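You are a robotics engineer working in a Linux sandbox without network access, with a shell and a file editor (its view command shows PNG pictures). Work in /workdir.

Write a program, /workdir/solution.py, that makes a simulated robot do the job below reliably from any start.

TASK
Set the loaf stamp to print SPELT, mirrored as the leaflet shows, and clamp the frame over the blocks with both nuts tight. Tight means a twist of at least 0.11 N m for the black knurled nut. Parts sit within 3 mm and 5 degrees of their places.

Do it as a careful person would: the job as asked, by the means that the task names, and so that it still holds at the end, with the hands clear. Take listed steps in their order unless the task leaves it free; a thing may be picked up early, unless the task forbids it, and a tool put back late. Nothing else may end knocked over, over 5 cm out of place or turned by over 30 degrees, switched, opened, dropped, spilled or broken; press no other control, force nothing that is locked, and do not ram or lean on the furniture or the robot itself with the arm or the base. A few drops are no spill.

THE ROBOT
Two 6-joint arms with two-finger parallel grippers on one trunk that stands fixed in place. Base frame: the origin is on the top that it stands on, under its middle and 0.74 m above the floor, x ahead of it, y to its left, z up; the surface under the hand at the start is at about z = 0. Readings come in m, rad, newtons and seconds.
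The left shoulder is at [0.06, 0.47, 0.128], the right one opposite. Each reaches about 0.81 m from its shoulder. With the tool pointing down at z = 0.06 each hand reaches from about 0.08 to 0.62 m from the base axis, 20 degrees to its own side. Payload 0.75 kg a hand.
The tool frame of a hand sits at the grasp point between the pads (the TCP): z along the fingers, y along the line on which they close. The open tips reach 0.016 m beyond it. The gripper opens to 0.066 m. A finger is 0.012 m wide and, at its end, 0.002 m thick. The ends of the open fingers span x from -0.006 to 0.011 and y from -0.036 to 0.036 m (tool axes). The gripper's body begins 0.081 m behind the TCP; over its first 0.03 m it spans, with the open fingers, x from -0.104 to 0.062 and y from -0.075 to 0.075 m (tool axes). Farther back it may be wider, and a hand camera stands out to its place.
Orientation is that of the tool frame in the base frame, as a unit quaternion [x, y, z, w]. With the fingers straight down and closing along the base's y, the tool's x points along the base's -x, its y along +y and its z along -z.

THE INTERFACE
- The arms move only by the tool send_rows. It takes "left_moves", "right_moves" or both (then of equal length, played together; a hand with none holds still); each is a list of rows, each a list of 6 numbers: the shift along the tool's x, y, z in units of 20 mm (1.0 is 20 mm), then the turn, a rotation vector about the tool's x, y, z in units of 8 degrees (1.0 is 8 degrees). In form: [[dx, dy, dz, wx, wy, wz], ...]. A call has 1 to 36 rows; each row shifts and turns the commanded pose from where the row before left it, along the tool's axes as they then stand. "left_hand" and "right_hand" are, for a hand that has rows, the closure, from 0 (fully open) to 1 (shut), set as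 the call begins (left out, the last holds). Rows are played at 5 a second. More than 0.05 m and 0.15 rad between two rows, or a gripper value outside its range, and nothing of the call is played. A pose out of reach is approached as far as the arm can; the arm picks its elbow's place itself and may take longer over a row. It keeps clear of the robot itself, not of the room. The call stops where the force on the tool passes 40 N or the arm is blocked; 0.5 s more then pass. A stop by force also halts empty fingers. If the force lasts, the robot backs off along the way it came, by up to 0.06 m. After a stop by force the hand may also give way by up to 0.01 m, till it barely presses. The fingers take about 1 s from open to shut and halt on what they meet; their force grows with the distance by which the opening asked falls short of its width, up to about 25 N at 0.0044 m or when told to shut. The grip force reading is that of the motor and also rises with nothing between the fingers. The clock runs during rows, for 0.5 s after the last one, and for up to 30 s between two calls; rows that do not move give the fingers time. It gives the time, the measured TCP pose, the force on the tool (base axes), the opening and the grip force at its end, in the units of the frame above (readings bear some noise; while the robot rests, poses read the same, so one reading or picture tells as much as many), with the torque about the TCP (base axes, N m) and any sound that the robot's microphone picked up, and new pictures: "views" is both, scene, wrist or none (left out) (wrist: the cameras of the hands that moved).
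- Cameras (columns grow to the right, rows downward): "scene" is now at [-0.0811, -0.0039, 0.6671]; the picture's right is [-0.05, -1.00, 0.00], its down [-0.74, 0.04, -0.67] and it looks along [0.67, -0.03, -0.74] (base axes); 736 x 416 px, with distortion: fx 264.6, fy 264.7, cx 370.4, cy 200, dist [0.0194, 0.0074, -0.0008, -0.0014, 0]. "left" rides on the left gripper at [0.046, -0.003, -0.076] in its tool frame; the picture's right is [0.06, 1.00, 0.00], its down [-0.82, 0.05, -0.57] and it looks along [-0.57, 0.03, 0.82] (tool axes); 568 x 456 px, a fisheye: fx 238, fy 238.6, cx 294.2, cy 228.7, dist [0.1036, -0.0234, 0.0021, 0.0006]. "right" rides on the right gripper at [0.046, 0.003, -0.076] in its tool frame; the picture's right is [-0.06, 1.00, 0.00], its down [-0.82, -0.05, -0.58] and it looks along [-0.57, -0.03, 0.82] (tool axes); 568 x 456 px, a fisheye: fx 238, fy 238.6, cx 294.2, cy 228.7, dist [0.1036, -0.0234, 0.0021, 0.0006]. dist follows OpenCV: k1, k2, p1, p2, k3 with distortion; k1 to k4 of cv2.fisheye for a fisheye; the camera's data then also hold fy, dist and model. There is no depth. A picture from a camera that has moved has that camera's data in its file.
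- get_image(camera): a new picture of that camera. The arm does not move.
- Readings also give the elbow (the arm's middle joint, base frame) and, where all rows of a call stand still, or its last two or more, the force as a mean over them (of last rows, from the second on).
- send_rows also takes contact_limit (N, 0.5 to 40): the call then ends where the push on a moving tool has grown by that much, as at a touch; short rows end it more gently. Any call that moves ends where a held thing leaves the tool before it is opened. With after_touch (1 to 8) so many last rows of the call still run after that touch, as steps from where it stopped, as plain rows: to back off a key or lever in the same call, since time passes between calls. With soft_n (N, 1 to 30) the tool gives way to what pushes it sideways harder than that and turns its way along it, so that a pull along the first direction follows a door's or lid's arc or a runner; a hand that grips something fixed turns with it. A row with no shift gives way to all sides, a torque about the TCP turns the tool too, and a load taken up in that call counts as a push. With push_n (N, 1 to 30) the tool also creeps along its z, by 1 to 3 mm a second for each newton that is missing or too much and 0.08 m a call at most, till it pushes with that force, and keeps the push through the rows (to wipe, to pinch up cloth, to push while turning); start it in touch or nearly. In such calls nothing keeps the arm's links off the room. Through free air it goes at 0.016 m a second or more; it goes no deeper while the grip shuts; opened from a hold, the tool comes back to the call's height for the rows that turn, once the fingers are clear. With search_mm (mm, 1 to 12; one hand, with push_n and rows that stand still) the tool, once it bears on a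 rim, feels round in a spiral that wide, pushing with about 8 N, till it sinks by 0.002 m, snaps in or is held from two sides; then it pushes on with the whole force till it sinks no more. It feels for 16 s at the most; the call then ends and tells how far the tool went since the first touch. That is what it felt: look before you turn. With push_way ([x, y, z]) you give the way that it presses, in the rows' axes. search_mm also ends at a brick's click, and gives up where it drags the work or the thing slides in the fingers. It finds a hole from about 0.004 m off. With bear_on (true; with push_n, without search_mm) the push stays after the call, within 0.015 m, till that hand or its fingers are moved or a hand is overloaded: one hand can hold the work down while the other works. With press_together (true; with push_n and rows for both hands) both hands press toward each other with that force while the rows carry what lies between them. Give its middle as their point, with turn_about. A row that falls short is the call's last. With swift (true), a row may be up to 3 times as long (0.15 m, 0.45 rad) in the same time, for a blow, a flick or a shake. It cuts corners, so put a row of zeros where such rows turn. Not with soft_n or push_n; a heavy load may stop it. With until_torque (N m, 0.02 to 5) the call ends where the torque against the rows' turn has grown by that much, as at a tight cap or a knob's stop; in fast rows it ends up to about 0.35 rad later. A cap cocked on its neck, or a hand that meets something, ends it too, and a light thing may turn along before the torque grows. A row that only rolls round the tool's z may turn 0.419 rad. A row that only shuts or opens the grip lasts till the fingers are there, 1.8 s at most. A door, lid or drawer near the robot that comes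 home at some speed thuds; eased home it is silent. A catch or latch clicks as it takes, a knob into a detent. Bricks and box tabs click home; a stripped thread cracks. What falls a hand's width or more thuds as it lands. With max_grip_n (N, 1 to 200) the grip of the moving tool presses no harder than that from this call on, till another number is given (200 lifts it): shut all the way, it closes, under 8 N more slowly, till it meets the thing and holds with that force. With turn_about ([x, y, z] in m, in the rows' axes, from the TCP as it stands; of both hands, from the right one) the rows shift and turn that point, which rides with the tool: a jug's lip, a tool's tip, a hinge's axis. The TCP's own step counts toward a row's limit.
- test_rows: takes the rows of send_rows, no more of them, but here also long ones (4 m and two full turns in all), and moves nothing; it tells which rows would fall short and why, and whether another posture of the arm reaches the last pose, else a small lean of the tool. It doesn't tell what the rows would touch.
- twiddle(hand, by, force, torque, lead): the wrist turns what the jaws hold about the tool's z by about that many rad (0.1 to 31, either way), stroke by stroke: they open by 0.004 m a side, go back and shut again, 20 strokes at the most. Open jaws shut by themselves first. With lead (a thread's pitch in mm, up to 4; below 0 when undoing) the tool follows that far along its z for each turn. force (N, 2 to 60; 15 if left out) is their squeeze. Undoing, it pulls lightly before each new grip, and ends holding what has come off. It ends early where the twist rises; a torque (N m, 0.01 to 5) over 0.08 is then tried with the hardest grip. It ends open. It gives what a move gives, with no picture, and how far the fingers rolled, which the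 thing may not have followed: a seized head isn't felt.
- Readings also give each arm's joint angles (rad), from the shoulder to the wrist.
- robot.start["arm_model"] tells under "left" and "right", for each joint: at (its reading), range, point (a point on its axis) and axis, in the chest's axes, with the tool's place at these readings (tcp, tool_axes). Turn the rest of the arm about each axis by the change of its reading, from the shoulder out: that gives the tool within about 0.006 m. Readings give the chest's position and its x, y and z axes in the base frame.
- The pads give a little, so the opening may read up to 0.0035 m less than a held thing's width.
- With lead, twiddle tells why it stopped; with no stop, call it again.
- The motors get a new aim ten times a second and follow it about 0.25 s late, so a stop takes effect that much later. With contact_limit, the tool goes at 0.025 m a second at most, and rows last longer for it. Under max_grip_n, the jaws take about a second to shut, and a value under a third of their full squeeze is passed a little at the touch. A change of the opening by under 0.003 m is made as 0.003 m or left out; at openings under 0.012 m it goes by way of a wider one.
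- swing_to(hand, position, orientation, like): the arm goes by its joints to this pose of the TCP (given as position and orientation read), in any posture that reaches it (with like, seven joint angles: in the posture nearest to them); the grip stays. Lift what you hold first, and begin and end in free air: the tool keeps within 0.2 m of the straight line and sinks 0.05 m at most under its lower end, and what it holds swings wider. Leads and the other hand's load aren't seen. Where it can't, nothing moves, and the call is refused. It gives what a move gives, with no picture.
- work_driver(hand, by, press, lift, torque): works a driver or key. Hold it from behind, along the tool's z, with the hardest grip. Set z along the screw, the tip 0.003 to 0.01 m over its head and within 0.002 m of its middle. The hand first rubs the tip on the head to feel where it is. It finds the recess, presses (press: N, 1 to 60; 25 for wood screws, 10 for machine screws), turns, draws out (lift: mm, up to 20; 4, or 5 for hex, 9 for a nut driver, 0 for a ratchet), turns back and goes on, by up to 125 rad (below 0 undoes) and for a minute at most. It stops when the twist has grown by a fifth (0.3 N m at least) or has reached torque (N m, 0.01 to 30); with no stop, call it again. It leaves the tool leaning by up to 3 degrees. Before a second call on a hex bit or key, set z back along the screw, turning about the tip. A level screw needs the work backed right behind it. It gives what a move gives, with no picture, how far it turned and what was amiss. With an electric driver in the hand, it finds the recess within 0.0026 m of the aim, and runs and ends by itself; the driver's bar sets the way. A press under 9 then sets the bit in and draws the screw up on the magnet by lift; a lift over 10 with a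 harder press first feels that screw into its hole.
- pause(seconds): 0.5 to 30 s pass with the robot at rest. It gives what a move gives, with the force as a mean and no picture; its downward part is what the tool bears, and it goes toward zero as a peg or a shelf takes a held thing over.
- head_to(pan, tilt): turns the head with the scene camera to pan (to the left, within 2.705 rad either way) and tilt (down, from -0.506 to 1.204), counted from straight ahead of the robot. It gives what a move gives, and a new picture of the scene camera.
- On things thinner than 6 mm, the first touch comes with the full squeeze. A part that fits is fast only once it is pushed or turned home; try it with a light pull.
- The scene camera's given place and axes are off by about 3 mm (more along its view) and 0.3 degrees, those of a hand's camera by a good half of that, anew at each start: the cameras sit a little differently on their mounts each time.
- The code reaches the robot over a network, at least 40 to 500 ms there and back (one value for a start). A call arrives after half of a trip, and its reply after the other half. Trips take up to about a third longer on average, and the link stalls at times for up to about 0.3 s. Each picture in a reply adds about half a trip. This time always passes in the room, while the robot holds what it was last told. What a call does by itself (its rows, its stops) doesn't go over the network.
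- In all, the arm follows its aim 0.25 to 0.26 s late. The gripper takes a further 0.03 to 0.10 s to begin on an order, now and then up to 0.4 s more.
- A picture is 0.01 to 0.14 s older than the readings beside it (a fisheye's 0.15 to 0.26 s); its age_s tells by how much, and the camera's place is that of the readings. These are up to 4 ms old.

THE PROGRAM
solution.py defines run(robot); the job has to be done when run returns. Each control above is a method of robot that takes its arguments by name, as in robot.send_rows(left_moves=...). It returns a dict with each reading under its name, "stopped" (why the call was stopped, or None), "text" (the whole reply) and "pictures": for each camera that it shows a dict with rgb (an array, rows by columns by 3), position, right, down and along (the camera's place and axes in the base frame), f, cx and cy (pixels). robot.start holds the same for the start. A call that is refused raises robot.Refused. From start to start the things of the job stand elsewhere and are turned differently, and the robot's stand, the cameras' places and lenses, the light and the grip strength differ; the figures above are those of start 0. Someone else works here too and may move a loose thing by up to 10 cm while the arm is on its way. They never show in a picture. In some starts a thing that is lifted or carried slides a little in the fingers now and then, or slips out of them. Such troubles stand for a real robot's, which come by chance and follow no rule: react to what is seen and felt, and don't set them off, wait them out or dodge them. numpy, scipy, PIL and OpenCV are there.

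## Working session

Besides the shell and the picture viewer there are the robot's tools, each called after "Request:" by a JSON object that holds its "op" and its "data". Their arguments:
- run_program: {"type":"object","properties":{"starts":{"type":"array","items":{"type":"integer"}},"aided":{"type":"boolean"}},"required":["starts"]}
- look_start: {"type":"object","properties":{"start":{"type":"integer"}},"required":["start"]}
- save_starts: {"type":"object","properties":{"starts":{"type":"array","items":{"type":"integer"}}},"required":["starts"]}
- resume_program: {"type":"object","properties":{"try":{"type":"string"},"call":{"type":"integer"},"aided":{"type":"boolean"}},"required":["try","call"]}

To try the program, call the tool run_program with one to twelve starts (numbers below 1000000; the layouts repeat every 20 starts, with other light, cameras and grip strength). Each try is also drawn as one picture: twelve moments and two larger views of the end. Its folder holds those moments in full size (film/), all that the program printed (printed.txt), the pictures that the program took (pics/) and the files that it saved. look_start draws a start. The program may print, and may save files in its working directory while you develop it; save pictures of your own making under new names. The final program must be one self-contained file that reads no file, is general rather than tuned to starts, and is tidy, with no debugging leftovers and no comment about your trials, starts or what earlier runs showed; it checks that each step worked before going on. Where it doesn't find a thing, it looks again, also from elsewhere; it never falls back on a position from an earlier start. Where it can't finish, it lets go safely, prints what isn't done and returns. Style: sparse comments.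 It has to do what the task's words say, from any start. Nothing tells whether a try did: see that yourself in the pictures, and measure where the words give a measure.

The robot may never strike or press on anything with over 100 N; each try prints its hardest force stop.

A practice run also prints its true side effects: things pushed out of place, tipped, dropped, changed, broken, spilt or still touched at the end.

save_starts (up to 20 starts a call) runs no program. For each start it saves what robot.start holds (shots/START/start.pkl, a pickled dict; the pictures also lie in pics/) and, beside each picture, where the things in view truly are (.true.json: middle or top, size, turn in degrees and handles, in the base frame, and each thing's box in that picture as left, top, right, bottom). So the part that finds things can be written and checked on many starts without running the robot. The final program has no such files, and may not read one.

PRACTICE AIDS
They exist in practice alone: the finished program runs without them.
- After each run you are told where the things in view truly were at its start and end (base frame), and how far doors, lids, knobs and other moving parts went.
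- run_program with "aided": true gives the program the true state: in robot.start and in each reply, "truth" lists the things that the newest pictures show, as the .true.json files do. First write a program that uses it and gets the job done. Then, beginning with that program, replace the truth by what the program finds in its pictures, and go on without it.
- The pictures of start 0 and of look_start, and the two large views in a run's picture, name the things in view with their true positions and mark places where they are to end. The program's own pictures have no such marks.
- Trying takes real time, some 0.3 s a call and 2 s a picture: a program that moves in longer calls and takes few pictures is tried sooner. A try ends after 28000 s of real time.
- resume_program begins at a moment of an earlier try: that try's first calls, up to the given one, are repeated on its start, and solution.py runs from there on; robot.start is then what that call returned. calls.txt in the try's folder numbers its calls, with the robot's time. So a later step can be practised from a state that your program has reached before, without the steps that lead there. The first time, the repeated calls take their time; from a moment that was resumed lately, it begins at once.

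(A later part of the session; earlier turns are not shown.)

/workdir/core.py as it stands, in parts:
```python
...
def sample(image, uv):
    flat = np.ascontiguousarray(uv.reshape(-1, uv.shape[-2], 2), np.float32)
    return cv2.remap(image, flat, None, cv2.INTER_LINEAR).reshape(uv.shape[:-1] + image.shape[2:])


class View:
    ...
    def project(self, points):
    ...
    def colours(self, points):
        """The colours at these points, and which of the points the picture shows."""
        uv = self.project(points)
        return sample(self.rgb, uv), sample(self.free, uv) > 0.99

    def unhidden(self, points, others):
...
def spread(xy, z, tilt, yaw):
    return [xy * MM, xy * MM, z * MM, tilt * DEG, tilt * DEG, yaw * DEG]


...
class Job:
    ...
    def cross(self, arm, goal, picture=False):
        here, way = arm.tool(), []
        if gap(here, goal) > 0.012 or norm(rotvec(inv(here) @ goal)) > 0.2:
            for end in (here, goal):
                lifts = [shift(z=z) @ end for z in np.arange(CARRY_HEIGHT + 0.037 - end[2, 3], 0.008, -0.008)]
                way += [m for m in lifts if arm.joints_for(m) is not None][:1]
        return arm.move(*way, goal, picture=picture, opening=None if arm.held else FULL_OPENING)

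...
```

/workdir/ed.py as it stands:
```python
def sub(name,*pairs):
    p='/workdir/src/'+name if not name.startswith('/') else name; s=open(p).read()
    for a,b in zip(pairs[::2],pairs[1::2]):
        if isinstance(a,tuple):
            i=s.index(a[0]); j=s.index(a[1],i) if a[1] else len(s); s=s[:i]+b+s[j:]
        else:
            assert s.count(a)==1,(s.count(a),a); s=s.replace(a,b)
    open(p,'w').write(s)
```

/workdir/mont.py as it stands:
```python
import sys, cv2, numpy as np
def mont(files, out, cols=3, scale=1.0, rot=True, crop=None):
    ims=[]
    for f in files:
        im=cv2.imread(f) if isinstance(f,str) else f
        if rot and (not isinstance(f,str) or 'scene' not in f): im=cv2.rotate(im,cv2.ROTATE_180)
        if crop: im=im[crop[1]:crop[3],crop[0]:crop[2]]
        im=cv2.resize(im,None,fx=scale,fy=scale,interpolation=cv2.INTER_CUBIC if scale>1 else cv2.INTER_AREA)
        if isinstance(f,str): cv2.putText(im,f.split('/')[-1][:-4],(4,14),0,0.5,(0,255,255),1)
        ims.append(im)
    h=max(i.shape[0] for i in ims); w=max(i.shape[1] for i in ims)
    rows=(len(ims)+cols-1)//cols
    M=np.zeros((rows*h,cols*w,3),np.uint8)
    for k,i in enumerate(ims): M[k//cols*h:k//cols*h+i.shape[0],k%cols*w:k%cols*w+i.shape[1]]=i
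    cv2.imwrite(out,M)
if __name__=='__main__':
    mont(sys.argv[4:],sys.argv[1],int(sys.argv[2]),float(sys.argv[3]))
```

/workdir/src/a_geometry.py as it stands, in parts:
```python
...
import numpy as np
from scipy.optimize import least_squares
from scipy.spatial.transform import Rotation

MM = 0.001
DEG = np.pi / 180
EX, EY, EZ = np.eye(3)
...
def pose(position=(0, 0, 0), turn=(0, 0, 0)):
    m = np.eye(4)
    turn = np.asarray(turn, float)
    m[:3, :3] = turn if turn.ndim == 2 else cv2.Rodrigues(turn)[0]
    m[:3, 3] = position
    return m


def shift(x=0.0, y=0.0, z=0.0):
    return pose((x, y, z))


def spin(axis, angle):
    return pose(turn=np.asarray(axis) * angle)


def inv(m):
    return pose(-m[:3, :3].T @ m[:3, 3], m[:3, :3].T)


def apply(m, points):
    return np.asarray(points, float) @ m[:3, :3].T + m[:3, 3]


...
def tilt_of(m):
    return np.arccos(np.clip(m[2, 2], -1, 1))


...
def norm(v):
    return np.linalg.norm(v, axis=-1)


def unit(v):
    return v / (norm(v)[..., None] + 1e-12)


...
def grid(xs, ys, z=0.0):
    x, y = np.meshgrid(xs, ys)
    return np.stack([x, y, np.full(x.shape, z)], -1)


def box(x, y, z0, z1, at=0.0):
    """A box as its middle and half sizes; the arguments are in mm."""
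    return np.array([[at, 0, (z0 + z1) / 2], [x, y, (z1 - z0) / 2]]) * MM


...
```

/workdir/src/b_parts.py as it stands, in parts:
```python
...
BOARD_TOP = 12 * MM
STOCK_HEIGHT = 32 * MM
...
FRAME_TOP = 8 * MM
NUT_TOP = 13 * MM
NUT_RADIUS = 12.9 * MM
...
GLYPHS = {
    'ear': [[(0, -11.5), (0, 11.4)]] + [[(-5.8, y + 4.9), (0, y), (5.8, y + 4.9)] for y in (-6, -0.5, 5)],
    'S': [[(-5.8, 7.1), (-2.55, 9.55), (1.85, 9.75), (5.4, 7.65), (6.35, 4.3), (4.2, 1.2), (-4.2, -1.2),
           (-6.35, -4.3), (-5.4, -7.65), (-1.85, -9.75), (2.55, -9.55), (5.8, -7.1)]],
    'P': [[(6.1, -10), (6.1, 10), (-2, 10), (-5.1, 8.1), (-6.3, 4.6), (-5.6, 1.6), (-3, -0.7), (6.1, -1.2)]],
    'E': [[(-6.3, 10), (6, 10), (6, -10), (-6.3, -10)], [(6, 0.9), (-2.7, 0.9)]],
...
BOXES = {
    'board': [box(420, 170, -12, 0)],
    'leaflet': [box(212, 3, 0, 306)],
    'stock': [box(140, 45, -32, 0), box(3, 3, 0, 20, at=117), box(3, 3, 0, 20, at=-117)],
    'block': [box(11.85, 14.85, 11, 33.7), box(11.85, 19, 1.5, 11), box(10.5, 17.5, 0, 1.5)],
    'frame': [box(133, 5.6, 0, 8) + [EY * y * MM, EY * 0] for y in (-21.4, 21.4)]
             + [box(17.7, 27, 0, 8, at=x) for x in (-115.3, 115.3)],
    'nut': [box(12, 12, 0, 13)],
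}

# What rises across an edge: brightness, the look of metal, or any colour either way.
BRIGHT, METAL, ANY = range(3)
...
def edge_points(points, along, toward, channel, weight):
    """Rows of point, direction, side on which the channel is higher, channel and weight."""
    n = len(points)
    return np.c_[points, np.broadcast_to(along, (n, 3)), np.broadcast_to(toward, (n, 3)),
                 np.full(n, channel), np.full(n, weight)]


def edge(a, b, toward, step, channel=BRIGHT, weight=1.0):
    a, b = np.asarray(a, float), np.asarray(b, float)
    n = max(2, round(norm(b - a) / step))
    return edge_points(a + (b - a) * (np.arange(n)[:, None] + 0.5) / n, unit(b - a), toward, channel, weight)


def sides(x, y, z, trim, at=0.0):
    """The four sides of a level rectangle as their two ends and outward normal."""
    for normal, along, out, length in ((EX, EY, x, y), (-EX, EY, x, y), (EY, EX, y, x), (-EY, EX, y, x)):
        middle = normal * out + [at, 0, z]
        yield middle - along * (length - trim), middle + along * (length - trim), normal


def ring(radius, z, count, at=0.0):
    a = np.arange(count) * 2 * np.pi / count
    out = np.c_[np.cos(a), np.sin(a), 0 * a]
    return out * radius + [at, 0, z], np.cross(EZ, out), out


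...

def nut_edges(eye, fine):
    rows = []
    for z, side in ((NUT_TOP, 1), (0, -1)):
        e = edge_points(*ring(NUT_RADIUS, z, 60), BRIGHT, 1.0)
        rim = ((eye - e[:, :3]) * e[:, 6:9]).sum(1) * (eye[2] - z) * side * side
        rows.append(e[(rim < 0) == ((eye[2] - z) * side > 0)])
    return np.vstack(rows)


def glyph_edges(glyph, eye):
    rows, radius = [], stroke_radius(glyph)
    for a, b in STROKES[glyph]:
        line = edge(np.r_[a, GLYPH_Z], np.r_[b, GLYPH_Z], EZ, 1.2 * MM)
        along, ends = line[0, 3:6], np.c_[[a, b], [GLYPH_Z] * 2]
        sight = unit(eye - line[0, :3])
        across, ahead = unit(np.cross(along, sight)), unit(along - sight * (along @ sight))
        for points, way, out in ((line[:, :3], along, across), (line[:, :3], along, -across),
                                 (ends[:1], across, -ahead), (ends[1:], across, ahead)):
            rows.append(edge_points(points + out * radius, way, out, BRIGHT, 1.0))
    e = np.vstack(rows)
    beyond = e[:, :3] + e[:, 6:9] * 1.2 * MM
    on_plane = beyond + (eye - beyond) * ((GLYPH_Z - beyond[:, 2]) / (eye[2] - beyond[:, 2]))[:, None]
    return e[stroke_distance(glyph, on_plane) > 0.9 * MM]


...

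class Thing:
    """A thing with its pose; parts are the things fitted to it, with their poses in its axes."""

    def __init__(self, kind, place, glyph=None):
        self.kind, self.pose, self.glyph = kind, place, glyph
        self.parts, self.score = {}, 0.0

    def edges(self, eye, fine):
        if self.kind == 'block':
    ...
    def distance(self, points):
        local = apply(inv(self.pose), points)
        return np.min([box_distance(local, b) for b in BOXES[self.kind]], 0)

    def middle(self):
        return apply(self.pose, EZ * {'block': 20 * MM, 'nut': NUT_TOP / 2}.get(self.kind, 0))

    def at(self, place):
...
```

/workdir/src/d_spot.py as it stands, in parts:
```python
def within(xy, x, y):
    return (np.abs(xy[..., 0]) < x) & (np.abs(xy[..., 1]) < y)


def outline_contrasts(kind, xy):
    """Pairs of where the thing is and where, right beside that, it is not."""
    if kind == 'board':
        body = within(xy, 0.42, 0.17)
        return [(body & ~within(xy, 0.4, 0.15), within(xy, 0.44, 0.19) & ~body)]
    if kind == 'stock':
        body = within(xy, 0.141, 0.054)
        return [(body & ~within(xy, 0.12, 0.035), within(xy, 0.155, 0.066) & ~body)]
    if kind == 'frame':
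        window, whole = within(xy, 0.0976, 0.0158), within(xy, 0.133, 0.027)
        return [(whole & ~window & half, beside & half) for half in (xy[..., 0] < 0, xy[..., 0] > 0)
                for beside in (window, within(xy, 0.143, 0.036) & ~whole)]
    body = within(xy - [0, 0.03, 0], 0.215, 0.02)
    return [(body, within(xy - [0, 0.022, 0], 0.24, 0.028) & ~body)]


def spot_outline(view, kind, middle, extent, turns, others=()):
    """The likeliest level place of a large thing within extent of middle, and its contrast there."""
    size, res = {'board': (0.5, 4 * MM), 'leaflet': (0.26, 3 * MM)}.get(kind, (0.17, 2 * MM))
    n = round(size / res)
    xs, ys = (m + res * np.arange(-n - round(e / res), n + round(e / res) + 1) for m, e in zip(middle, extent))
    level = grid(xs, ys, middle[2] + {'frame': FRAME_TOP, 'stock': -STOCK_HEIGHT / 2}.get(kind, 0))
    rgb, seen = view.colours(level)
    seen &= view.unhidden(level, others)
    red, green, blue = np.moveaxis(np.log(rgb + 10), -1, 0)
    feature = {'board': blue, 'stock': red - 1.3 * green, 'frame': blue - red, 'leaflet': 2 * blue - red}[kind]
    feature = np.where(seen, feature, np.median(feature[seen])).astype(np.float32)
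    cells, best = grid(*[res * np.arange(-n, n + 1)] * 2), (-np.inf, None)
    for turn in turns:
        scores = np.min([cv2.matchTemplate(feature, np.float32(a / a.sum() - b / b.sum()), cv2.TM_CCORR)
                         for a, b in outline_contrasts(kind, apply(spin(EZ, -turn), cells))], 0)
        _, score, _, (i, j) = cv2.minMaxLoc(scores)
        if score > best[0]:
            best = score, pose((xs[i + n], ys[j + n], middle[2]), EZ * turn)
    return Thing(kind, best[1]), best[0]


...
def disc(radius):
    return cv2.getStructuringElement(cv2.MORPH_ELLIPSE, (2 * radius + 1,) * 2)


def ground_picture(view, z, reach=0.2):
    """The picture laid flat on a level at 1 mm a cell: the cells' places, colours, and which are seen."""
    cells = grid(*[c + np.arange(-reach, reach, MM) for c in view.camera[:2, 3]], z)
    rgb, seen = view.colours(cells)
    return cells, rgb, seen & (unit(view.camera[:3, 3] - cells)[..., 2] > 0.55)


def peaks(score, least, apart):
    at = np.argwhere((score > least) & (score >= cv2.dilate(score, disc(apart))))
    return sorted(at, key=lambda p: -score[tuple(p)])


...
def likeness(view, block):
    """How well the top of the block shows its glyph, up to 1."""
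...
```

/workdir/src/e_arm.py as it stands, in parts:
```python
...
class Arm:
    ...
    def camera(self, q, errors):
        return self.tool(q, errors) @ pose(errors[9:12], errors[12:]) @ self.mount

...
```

View /tmp/m.png

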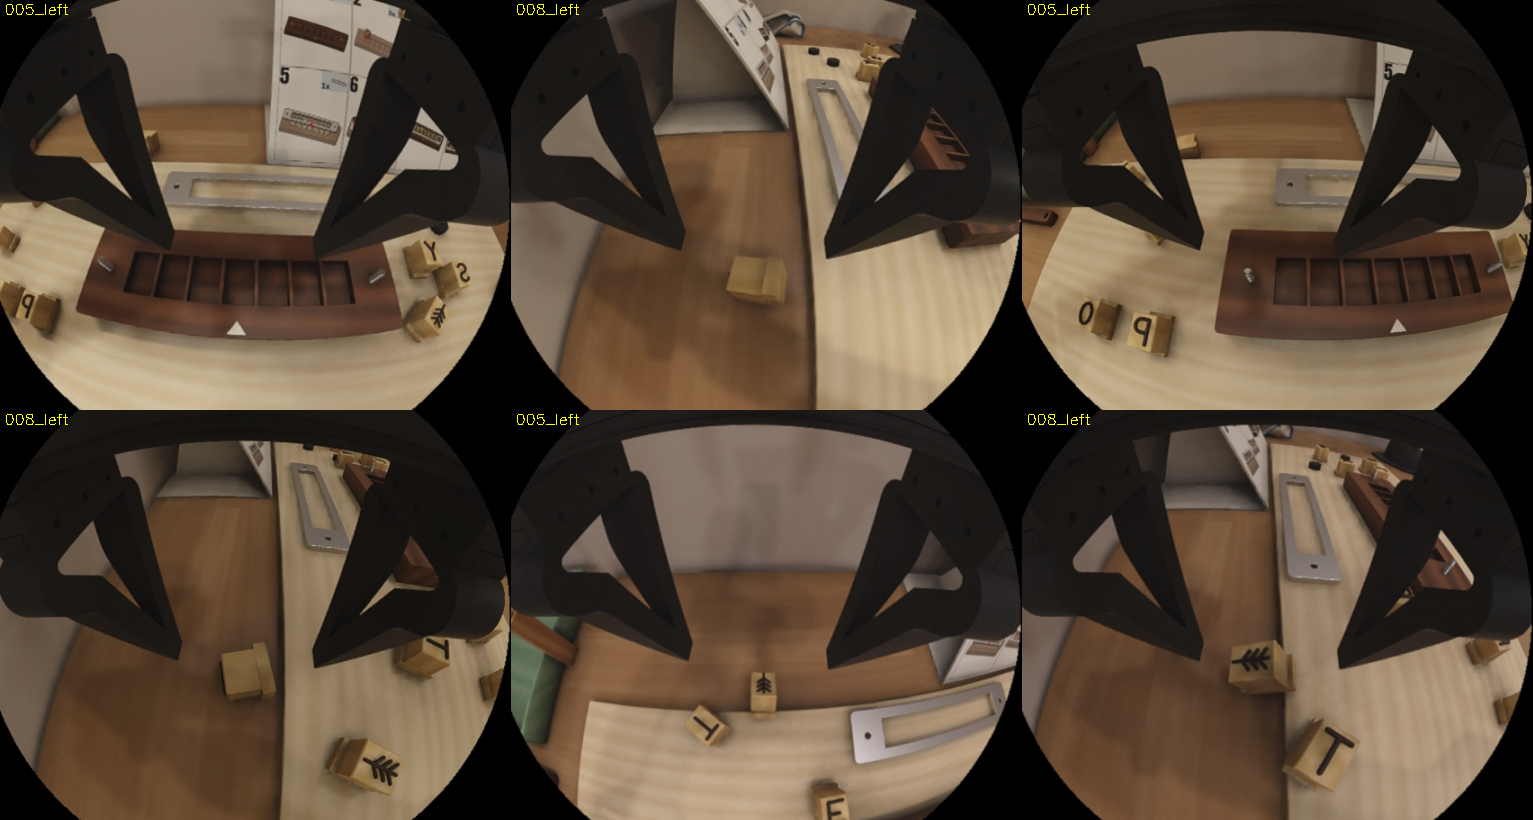

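```bash
cd /workdir && cat > chroma.py <<'E'
import sys,cv2,numpy as np
from mont import mont
out=[]
for f in sys.argv[1:]:
    im=cv2.imread(f); g=cv2.GaussianBlur(im.astype(np.float32),(0,0),1.0)
    b,gr,r=np.log(g+4).transpose(2,0,1)
    u=r-gr; v=gr-b
    ok=g[...,2]>40
    # board reference: brightest warm pixels
    m=(g[...,1]>np.percentile(g[...,1][ok],75))&(v>0.12)
    u0,v0=np.median(u[m]),np.median(v[m]); print(f,round(u0,3),round(v0,3))
    cm=lambda x,a,c:cv2.applyColorMap(np.clip((x-a)/(c-a)*255,0,255).astype(np.uint8),cv2.COLORMAP_JET)*ok[...,None].astype(np.uint8)
    out+=[im,cm(u-u0,-.2,.4),cm(v-v0,-.4,.4),cm((v-v0)-1.0*(u-u0),-.3,.3)]
mont(out,'/tmp/m.png',4,0.75)
E
python3 chroma.py runs/007_start{11,15,0}/pics/008_left.png runs/007_start11/pics/005_left.png
```

```text
runs/007_start11/pics/008_left.png 0.121 0.231
runs/007_start15/pics/008_left.png 0.149 0.258
runs/007_start0/pics/008_left.png 0.148 0.195
runs/007_start11/pics/005_left.png 0.104 0.219
```

View /tmp/m.png

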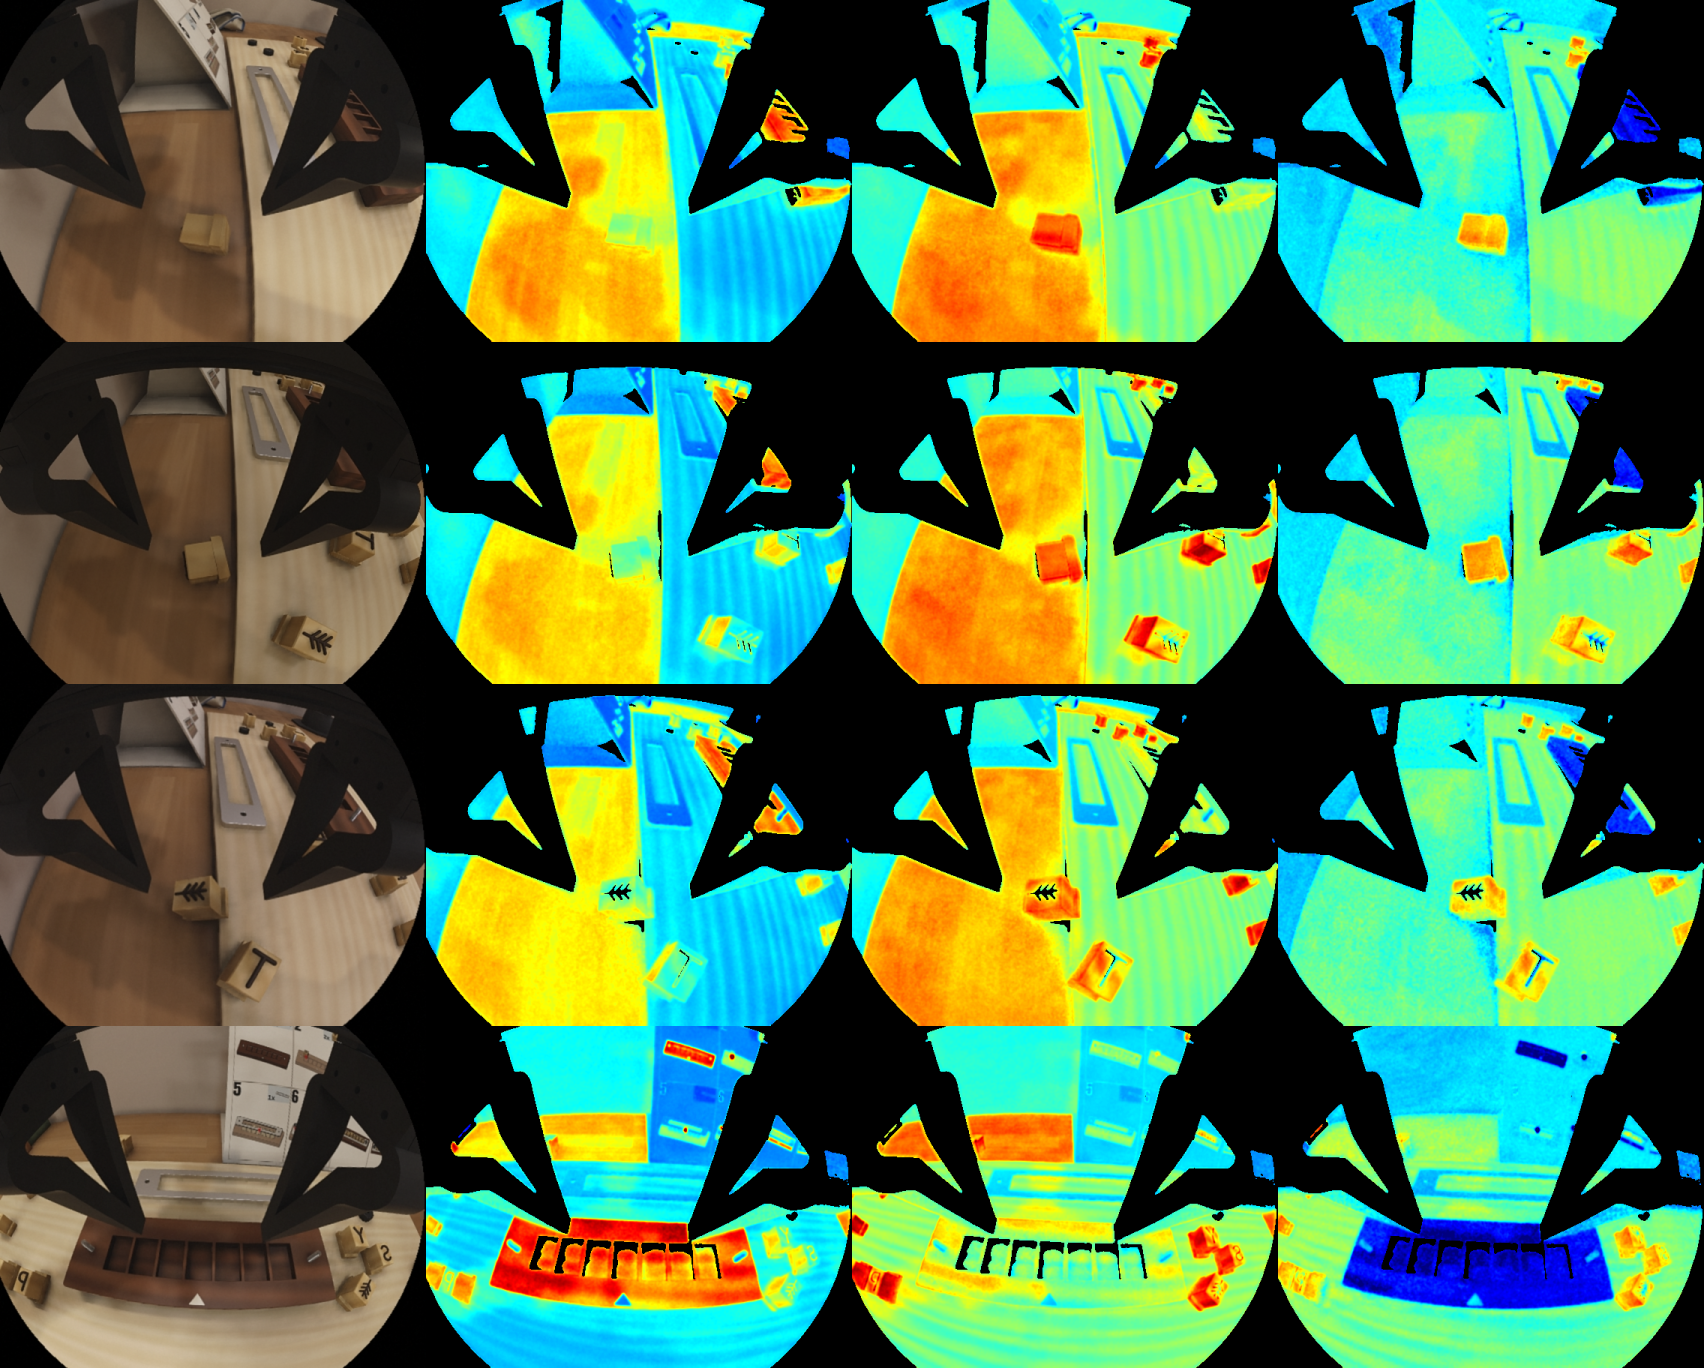

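```bash
cd /workdir && rm -rf replay; python3 harness.py runs/023_start12 ov | tail -1; ls replay/ov | grep -E "^1(6|7|8)" | tr '\n' ' '; python3 - <<'E'
import cv2,numpy as np
ims=[cv2.imread('/workdir/replay/ov/%s.jpg'%n) for n in ('161_see','169_held','179_see','180_see')]
ims=[cv2.resize(i,None,fx=.7,fy=.7,interpolation=cv2.INTER_AREA) for i in ims]
cv2.imwrite('/tmp/m.png',np.vstack([np.hstack(ims[:2]),np.hstack(ims[2:])]))
E
```

```text
calls 487 t 1152.0 cpu 24 10:22 9:37 8:54 7:80 6:97 5:112 4:140 3:160 2:265 1:380 0:486
160_see.jpg 160_stock.jpg 161_see.jpg 167_held.jpg 167_stock.jpg 169_held.jpg 169_stock.jpg 179_see.jpg 179_stock.jpg 180_see.jpg 180_stock.jpg 181_see.jpg 185_held.jpg 185_stock.jpg 187_held.jpg 187_stock.jpg 
```

View /tmp/m.png

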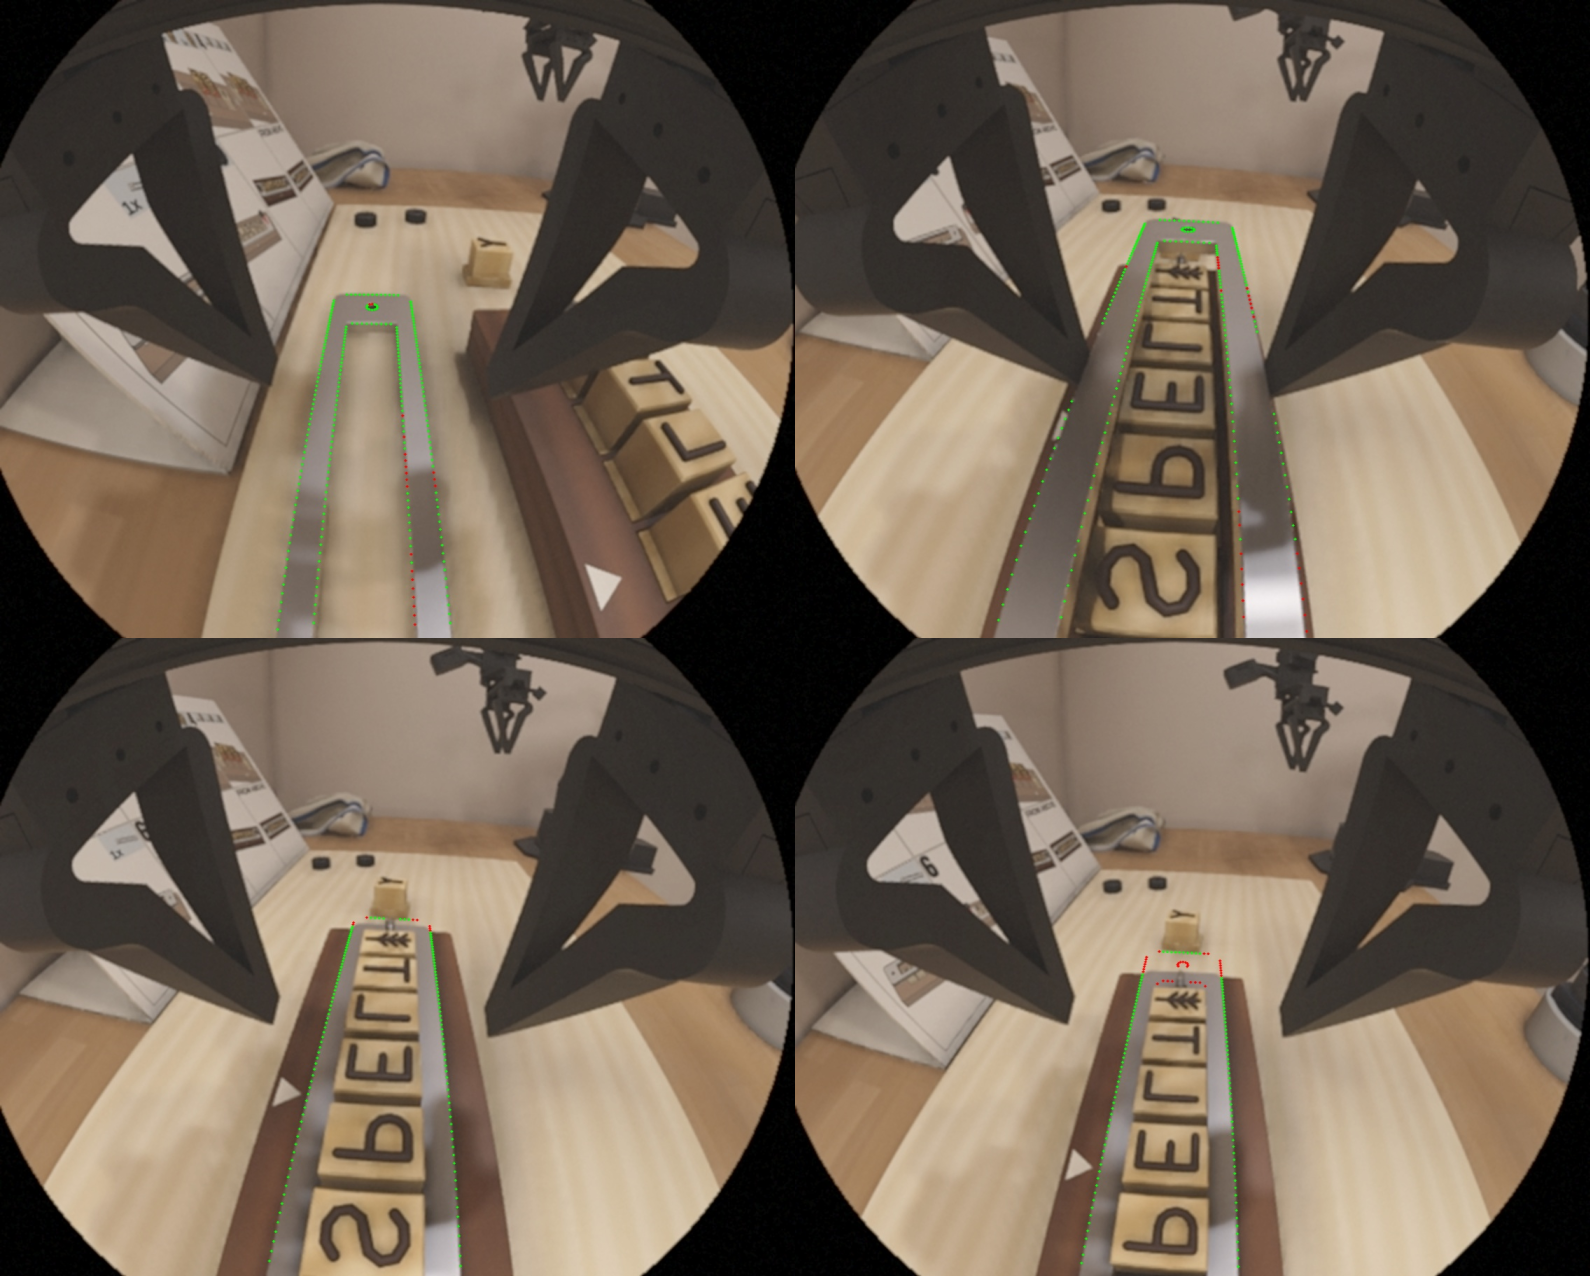

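```bash
cd /workdir && cp -r src src_v1 && python3 - <<'E'
from ed import sub
sub('a_geometry.py',
"from scipy.optimize import least_squares\n","from scipy.ndimage import gaussian_filter, map_coordinates\nfrom scipy.optimize import least_squares\n")
sub('b_parts.py',
("def nut_edges(eye, fine):","def glyph_edges("),
'''def nut_edges(eye, fine):
    rows = []
    for z, side in ((NUT_TOP, 1), (0, -1)):
        points, along, out = ring(NUT_RADIUS, z, 60)
        outline = (((eye - points) * out).sum(1) > 0) != ((eye[2] - z) * side > 0)
        rows.append(edge_points(points, along, out + EZ * side, BRIGHT, 1.0)[outline])
    return np.vstack(rows)


''',
"""    'nut': [box(12, 12, 0, 13)],
}
""","""    'nut': [box(12, 12, 0, 13)],
}
MIDDLES = {'block': EZ * 18 * MM, 'frame': EZ * FRAME_TOP / 2, 'nut': EZ * NUT_TOP / 2}
""",
"""        return apply(self.pose, EZ * {'block': 20 * MM, 'nut': NUT_TOP / 2}.get(self.kind, 0))
""","""        return apply(self.pose, MIDDLES[self.kind])
""",
"class Thing:",
'''def hull_points(kind):
    """Points just within a part's edges."""
    if kind == 'nut':
        return np.vstack([ring(NUT_RADIUS - MM, z, 20)[0] for z in (MM, NUT_TOP - MM)])
    if kind == 'frame':
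        return np.vstack([edge(a, b, n, 10 * MM)[:, :3] for x, y in ((131, 25), (99.5, 18)) for z in (1.5, 6.5)
                          for a, b, n in sides(x * MM, y * MM, z * MM, 0)])
    steps = np.array([s for s in itertools.product((-1, 0, 1), repeat=3) if s.count(0) < 2])
    return np.vstack([middle + steps * (half - 0.7 * MM) for middle, half in BOXES['block'][:2]])


def resting(kind, turn):
    """The pose in which the part, turned so, rests on the level with its middle over the origin."""
    m = turn @ shift(*-MIDDLES[kind])
    return shift(z=0.8 * MM - apply(m, hull_points(kind))[:, 2].min()) @ m


class Thing:''')
sub('d_spot.py',
("    if kind == 'frame':\n        window, whole","    body = within(xy - [0, 0.03"),"",
"def spot_outline(view, kind, middle, extent, turns, others=()):","def spot_outline(view, kind, middle, extent, turns):",
"""    size, res = {'board': (0.5, 4 * MM), 'leaflet': (0.26, 3 * MM)}.get(kind, (0.17, 2 * MM))""",
"""    size, res = {'board': (0.5, 4 * MM), 'leaflet': (0.26, 3 * MM), 'stock': (0.17, 2 * MM)}[kind]""",
"""    level = grid(xs, ys, middle[2] + {'frame': FRAME_TOP, 'stock': -STOCK_HEIGHT / 2}.get(kind, 0))
    rgb, seen = view.colours(level)
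    seen &= view.unhidden(level, others)
""","""    rgb, seen = view.colours(grid(xs, ys, middle[2] - (kind == 'stock') * STOCK_HEIGHT / 2))
""",
"'frame': blue - red, ","")
open('src/d_stray.py','w').write('''def colour_votes(view, kind, board):
    """From -1 to 1 for each pixel, whether it has this kind's colour; the board's colour is the yardstick."""
    rgb, seen = view.colours(apply(board.pose, grid(np.arange(-0.4, 0.41, 0.01), np.arange(-0.16, 0.17, 0.01))))
    rgb = rgb[seen] if seen.any() else view.rgb[view.free > 0]
    light = np.median(rgb[rgb[:, 1] >= np.median(rgb[:, 1])], 0)
    red, green, blue = np.moveaxis(np.log((cv2.GaussianBlur(view.rgb, (0, 0), 0.7) + 4) / (light + 4)), -1, 0)
    if kind == 'block':
        votes = np.clip((green - blue - 0.8 * (red - green) - 0.085) / 0.04, -1, 1) * np.clip((red + 1.4) / 0.3, 0, 1)
    elif kind == 'frame':
        votes = np.clip((blue - red - 0.06) / 0.05, -1, 1)
    else:
        votes = np.clip(np.minimum((-1.0 - red) / 0.2, (blue - red) / 0.1 + 0.5), -1, 1)
    return np.float32(votes) * view.free


def stray_spots(view, kind, board, others):
    """Places where the picture shows this kind's colour and none of the other things accounts for it."""
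    cells, _, seen = ground_picture(view, BOARD_TOP)
    seen &= cv2.erode(view.unhidden(cells, others).astype(np.uint8), disc(3)) > 0
    seen &= within(apply(inv(board.pose), cells), 0.47, 0.26)
    mask = np.uint8(seen & (sample(colour_votes(view, kind, board), view.project(cells)) > 0))
    mask = cv2.morphologyEx(mask, cv2.MORPH_OPEN, disc(3 if kind == 'frame' else 4))
    size, least = {'block': (10, 0.35), 'nut': (8, 0.4), 'frame': (45, 0.08)}[kind]
    spots = peaks(cv2.GaussianBlur(np.float32(mask), (0, 0), size), least, size)
    eye = view.camera[:3, 3]
    return [eye + (cells[tuple(p)] - eye) * (eye[2] - 0.03) / (eye[2] - BOARD_TOP) for p in spots[:3]]


def vote_space(views, kind, board, others, cells):
    """For each cell in space, how well the views agree that it lies within a thing of this kind."""
    votes = np.zeros(cells.shape[:-1], np.float32)
    for view in views:
        vote = sample(colour_votes(view, kind, board), view.project(cells).reshape(len(cells), -1, 2))
        seen = view.unhidden(cells[::2, ::2, ::2], others).repeat(2, 0).repeat(2, 1).repeat(2, 2)
        votes += vote.reshape(votes.shape) * seen / len(views)
    for other in [board] + others:
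        near = other.distance(cells[::2, ::2, ::2]).repeat(2, 0).repeat(2, 1).repeat(2, 2) < 4 * MM
        votes[near] = np.where(other.distance(cells[near]) < -MM, -1, votes[near])
    return votes


def likely_poses(kind, votes, corner, res):
    """Poses at which the part lies within the voted space, the best first, found by climbing from many."""
    rng, points = np.random.default_rng(0), hull_points(kind) - MIDDLES[kind]
    radius, count = norm(points).mean(), 2400
    chance = np.maximum(gaussian_filter(np.maximum(votes, 0) ** 3, 0.3 * radius / res), 0).ravel().astype(float) ** 3 + 1e-30
    at = np.c_[np.unravel_index(rng.choice(chance.size, count, p=chance / chance.sum()), votes.shape)] * res
    turns = Rotation.from_quat(rng.normal(size=(count, 4)) * ([0.1, 0.1, 1, 1] if kind == 'frame' else 1))
    for blur, step in ((2.0, 0.25 * radius), (1.2, 0.1 * radius), (0.7, 1.5 * MM), (0.5, 0.7 * MM)):
        field, best = gaussian_filter(votes, blur), np.full(len(at), -np.inf)
        for size in np.r_[0, np.linspace(1, 0.3, 24)] * step:
            moves = rng.normal(size=(2, len(at), 3)) * size * (rng.random((2, len(at), 3)) < 0.5)
            new_at, new_turns = at + moves[0], Rotation.from_rotvec(moves[1] / radius) * turns
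            cells = (new_turns.as_matrix() @ points.T + new_at[..., None]) / res
            score = map_coordinates(field, cells.transpose(1, 0, 2), order=1, cval=-1).mean(1)
            better = (score > best)[:, None]
            at, best = np.where(better, new_at, at), np.maximum(score, best)
            turns = Rotation.from_quat(np.where(better, new_turns.as_quat(), turns.as_quat()))
        keep = np.argsort(-best)[:len(at) // 2]
        at, turns, best = at[keep], turns[keep], best[keep]
    found = []
    for score, middle, turn in zip(best, at + corner, turns.as_matrix()):
        place = pose(middle, turn) @ shift(*-MIDDLES[kind])
        shape = apply(place, points + MIDDLES[kind])
        if all(norm(shape[:, None] - other).min(1).max() > 6 * MM for _, _, other in found):
            found.append((score, place, shape))
        if len(found) == 8:
            break
    return [(score, place) for score, place, _ in found]


def spot_stray(views, kind, point, board, others):
    """A part near the point that may lie any way up, or None."""
    reach, res = (0.2, 3 * MM) if kind == 'frame' else (0.066, 2 * MM)
    steps, corner = np.arange(2 * round(reach / res)) * res, np.r_[point[:2] - reach, -res]
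    cells = corner + np.stack(np.meshgrid(steps, steps, np.arange(2 * round(0.066 / res)) * res, indexing='ij'), -1)
    others = [t for t in others if t.distance(point) < 2 * reach]
    best = 0, None
    for score, place in likely_poses(kind, vote_space(views, kind, board, others, cells), corner, res):
        if score > 0.15:
            thing, share, _ = fit(Thing(kind, place), views, spread(2, 2, 4, 4), (5, 3, 2, 2), others)
            dbg('stray', views, thing, score, share)  #dbg
            best = max(best, ((share > 0.45) * (share + score), thing), key=lambda b: b[0])
    return settled(best[1], views) if best[0] > 0.9 else None


def settled(thing, views):
    """Turns a part's axes the usual way where its shape leaves them open, and reads a block's glyph."""
    if thing.kind == 'block':
        guesses = [Thing('block', thing.pose @ spin(EZ, turn), glyph) for glyph in GLYPHS for turn in (0, np.pi)]
        view = max(views, key=lambda v: unit(v.camera[:3, 3] - thing.middle()) @ thing.pose[:3, 2])
        guesses = [fit(g, [view], spread(1, 1, 1, 2), (3, 2))[0] for g in guesses if tilt_of(thing.pose) < 40 * DEG]
        read = max(guesses, key=lambda g: likeness(view, g), default=None)
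        if read and likeness(view, read) > 0.72:
            return fit(read, views, spread(2, 2, 4, 4), (3, 2, 2))[0]
        return thing
    x, _, z = thing.pose[:3, :3].T
    z = z * (1 if z[2] > 0 else -1)
    x = unit(np.cross(np.cross(EZ, z + 1e-9), z)) if thing.kind == 'nut' else x
    return thing.at(pose(thing.middle(), np.c_[x, np.cross(z, x), z]) @ shift(*-MIDDLES[thing.kind]))


''')
E
tail -c 300 src/d_spot.py | cat -A | tail -5; head -5 src/e_arm.py
```

```text
    if seen.mean() < 0.3:$
        return False$
    red, green, _ = np.percentile(rgb[seen], 70, 0)$
    return red < 1.35 * green + 3 and red < 0.5 * np.percentile(view.rgb[view.free > 0, 0], 80)$
$

# ---------------------------------------------------------------- the arms

JOINTS = [0, 1, 3, 4, 5, 6]
FULL_OPENING = 66 * MM
```

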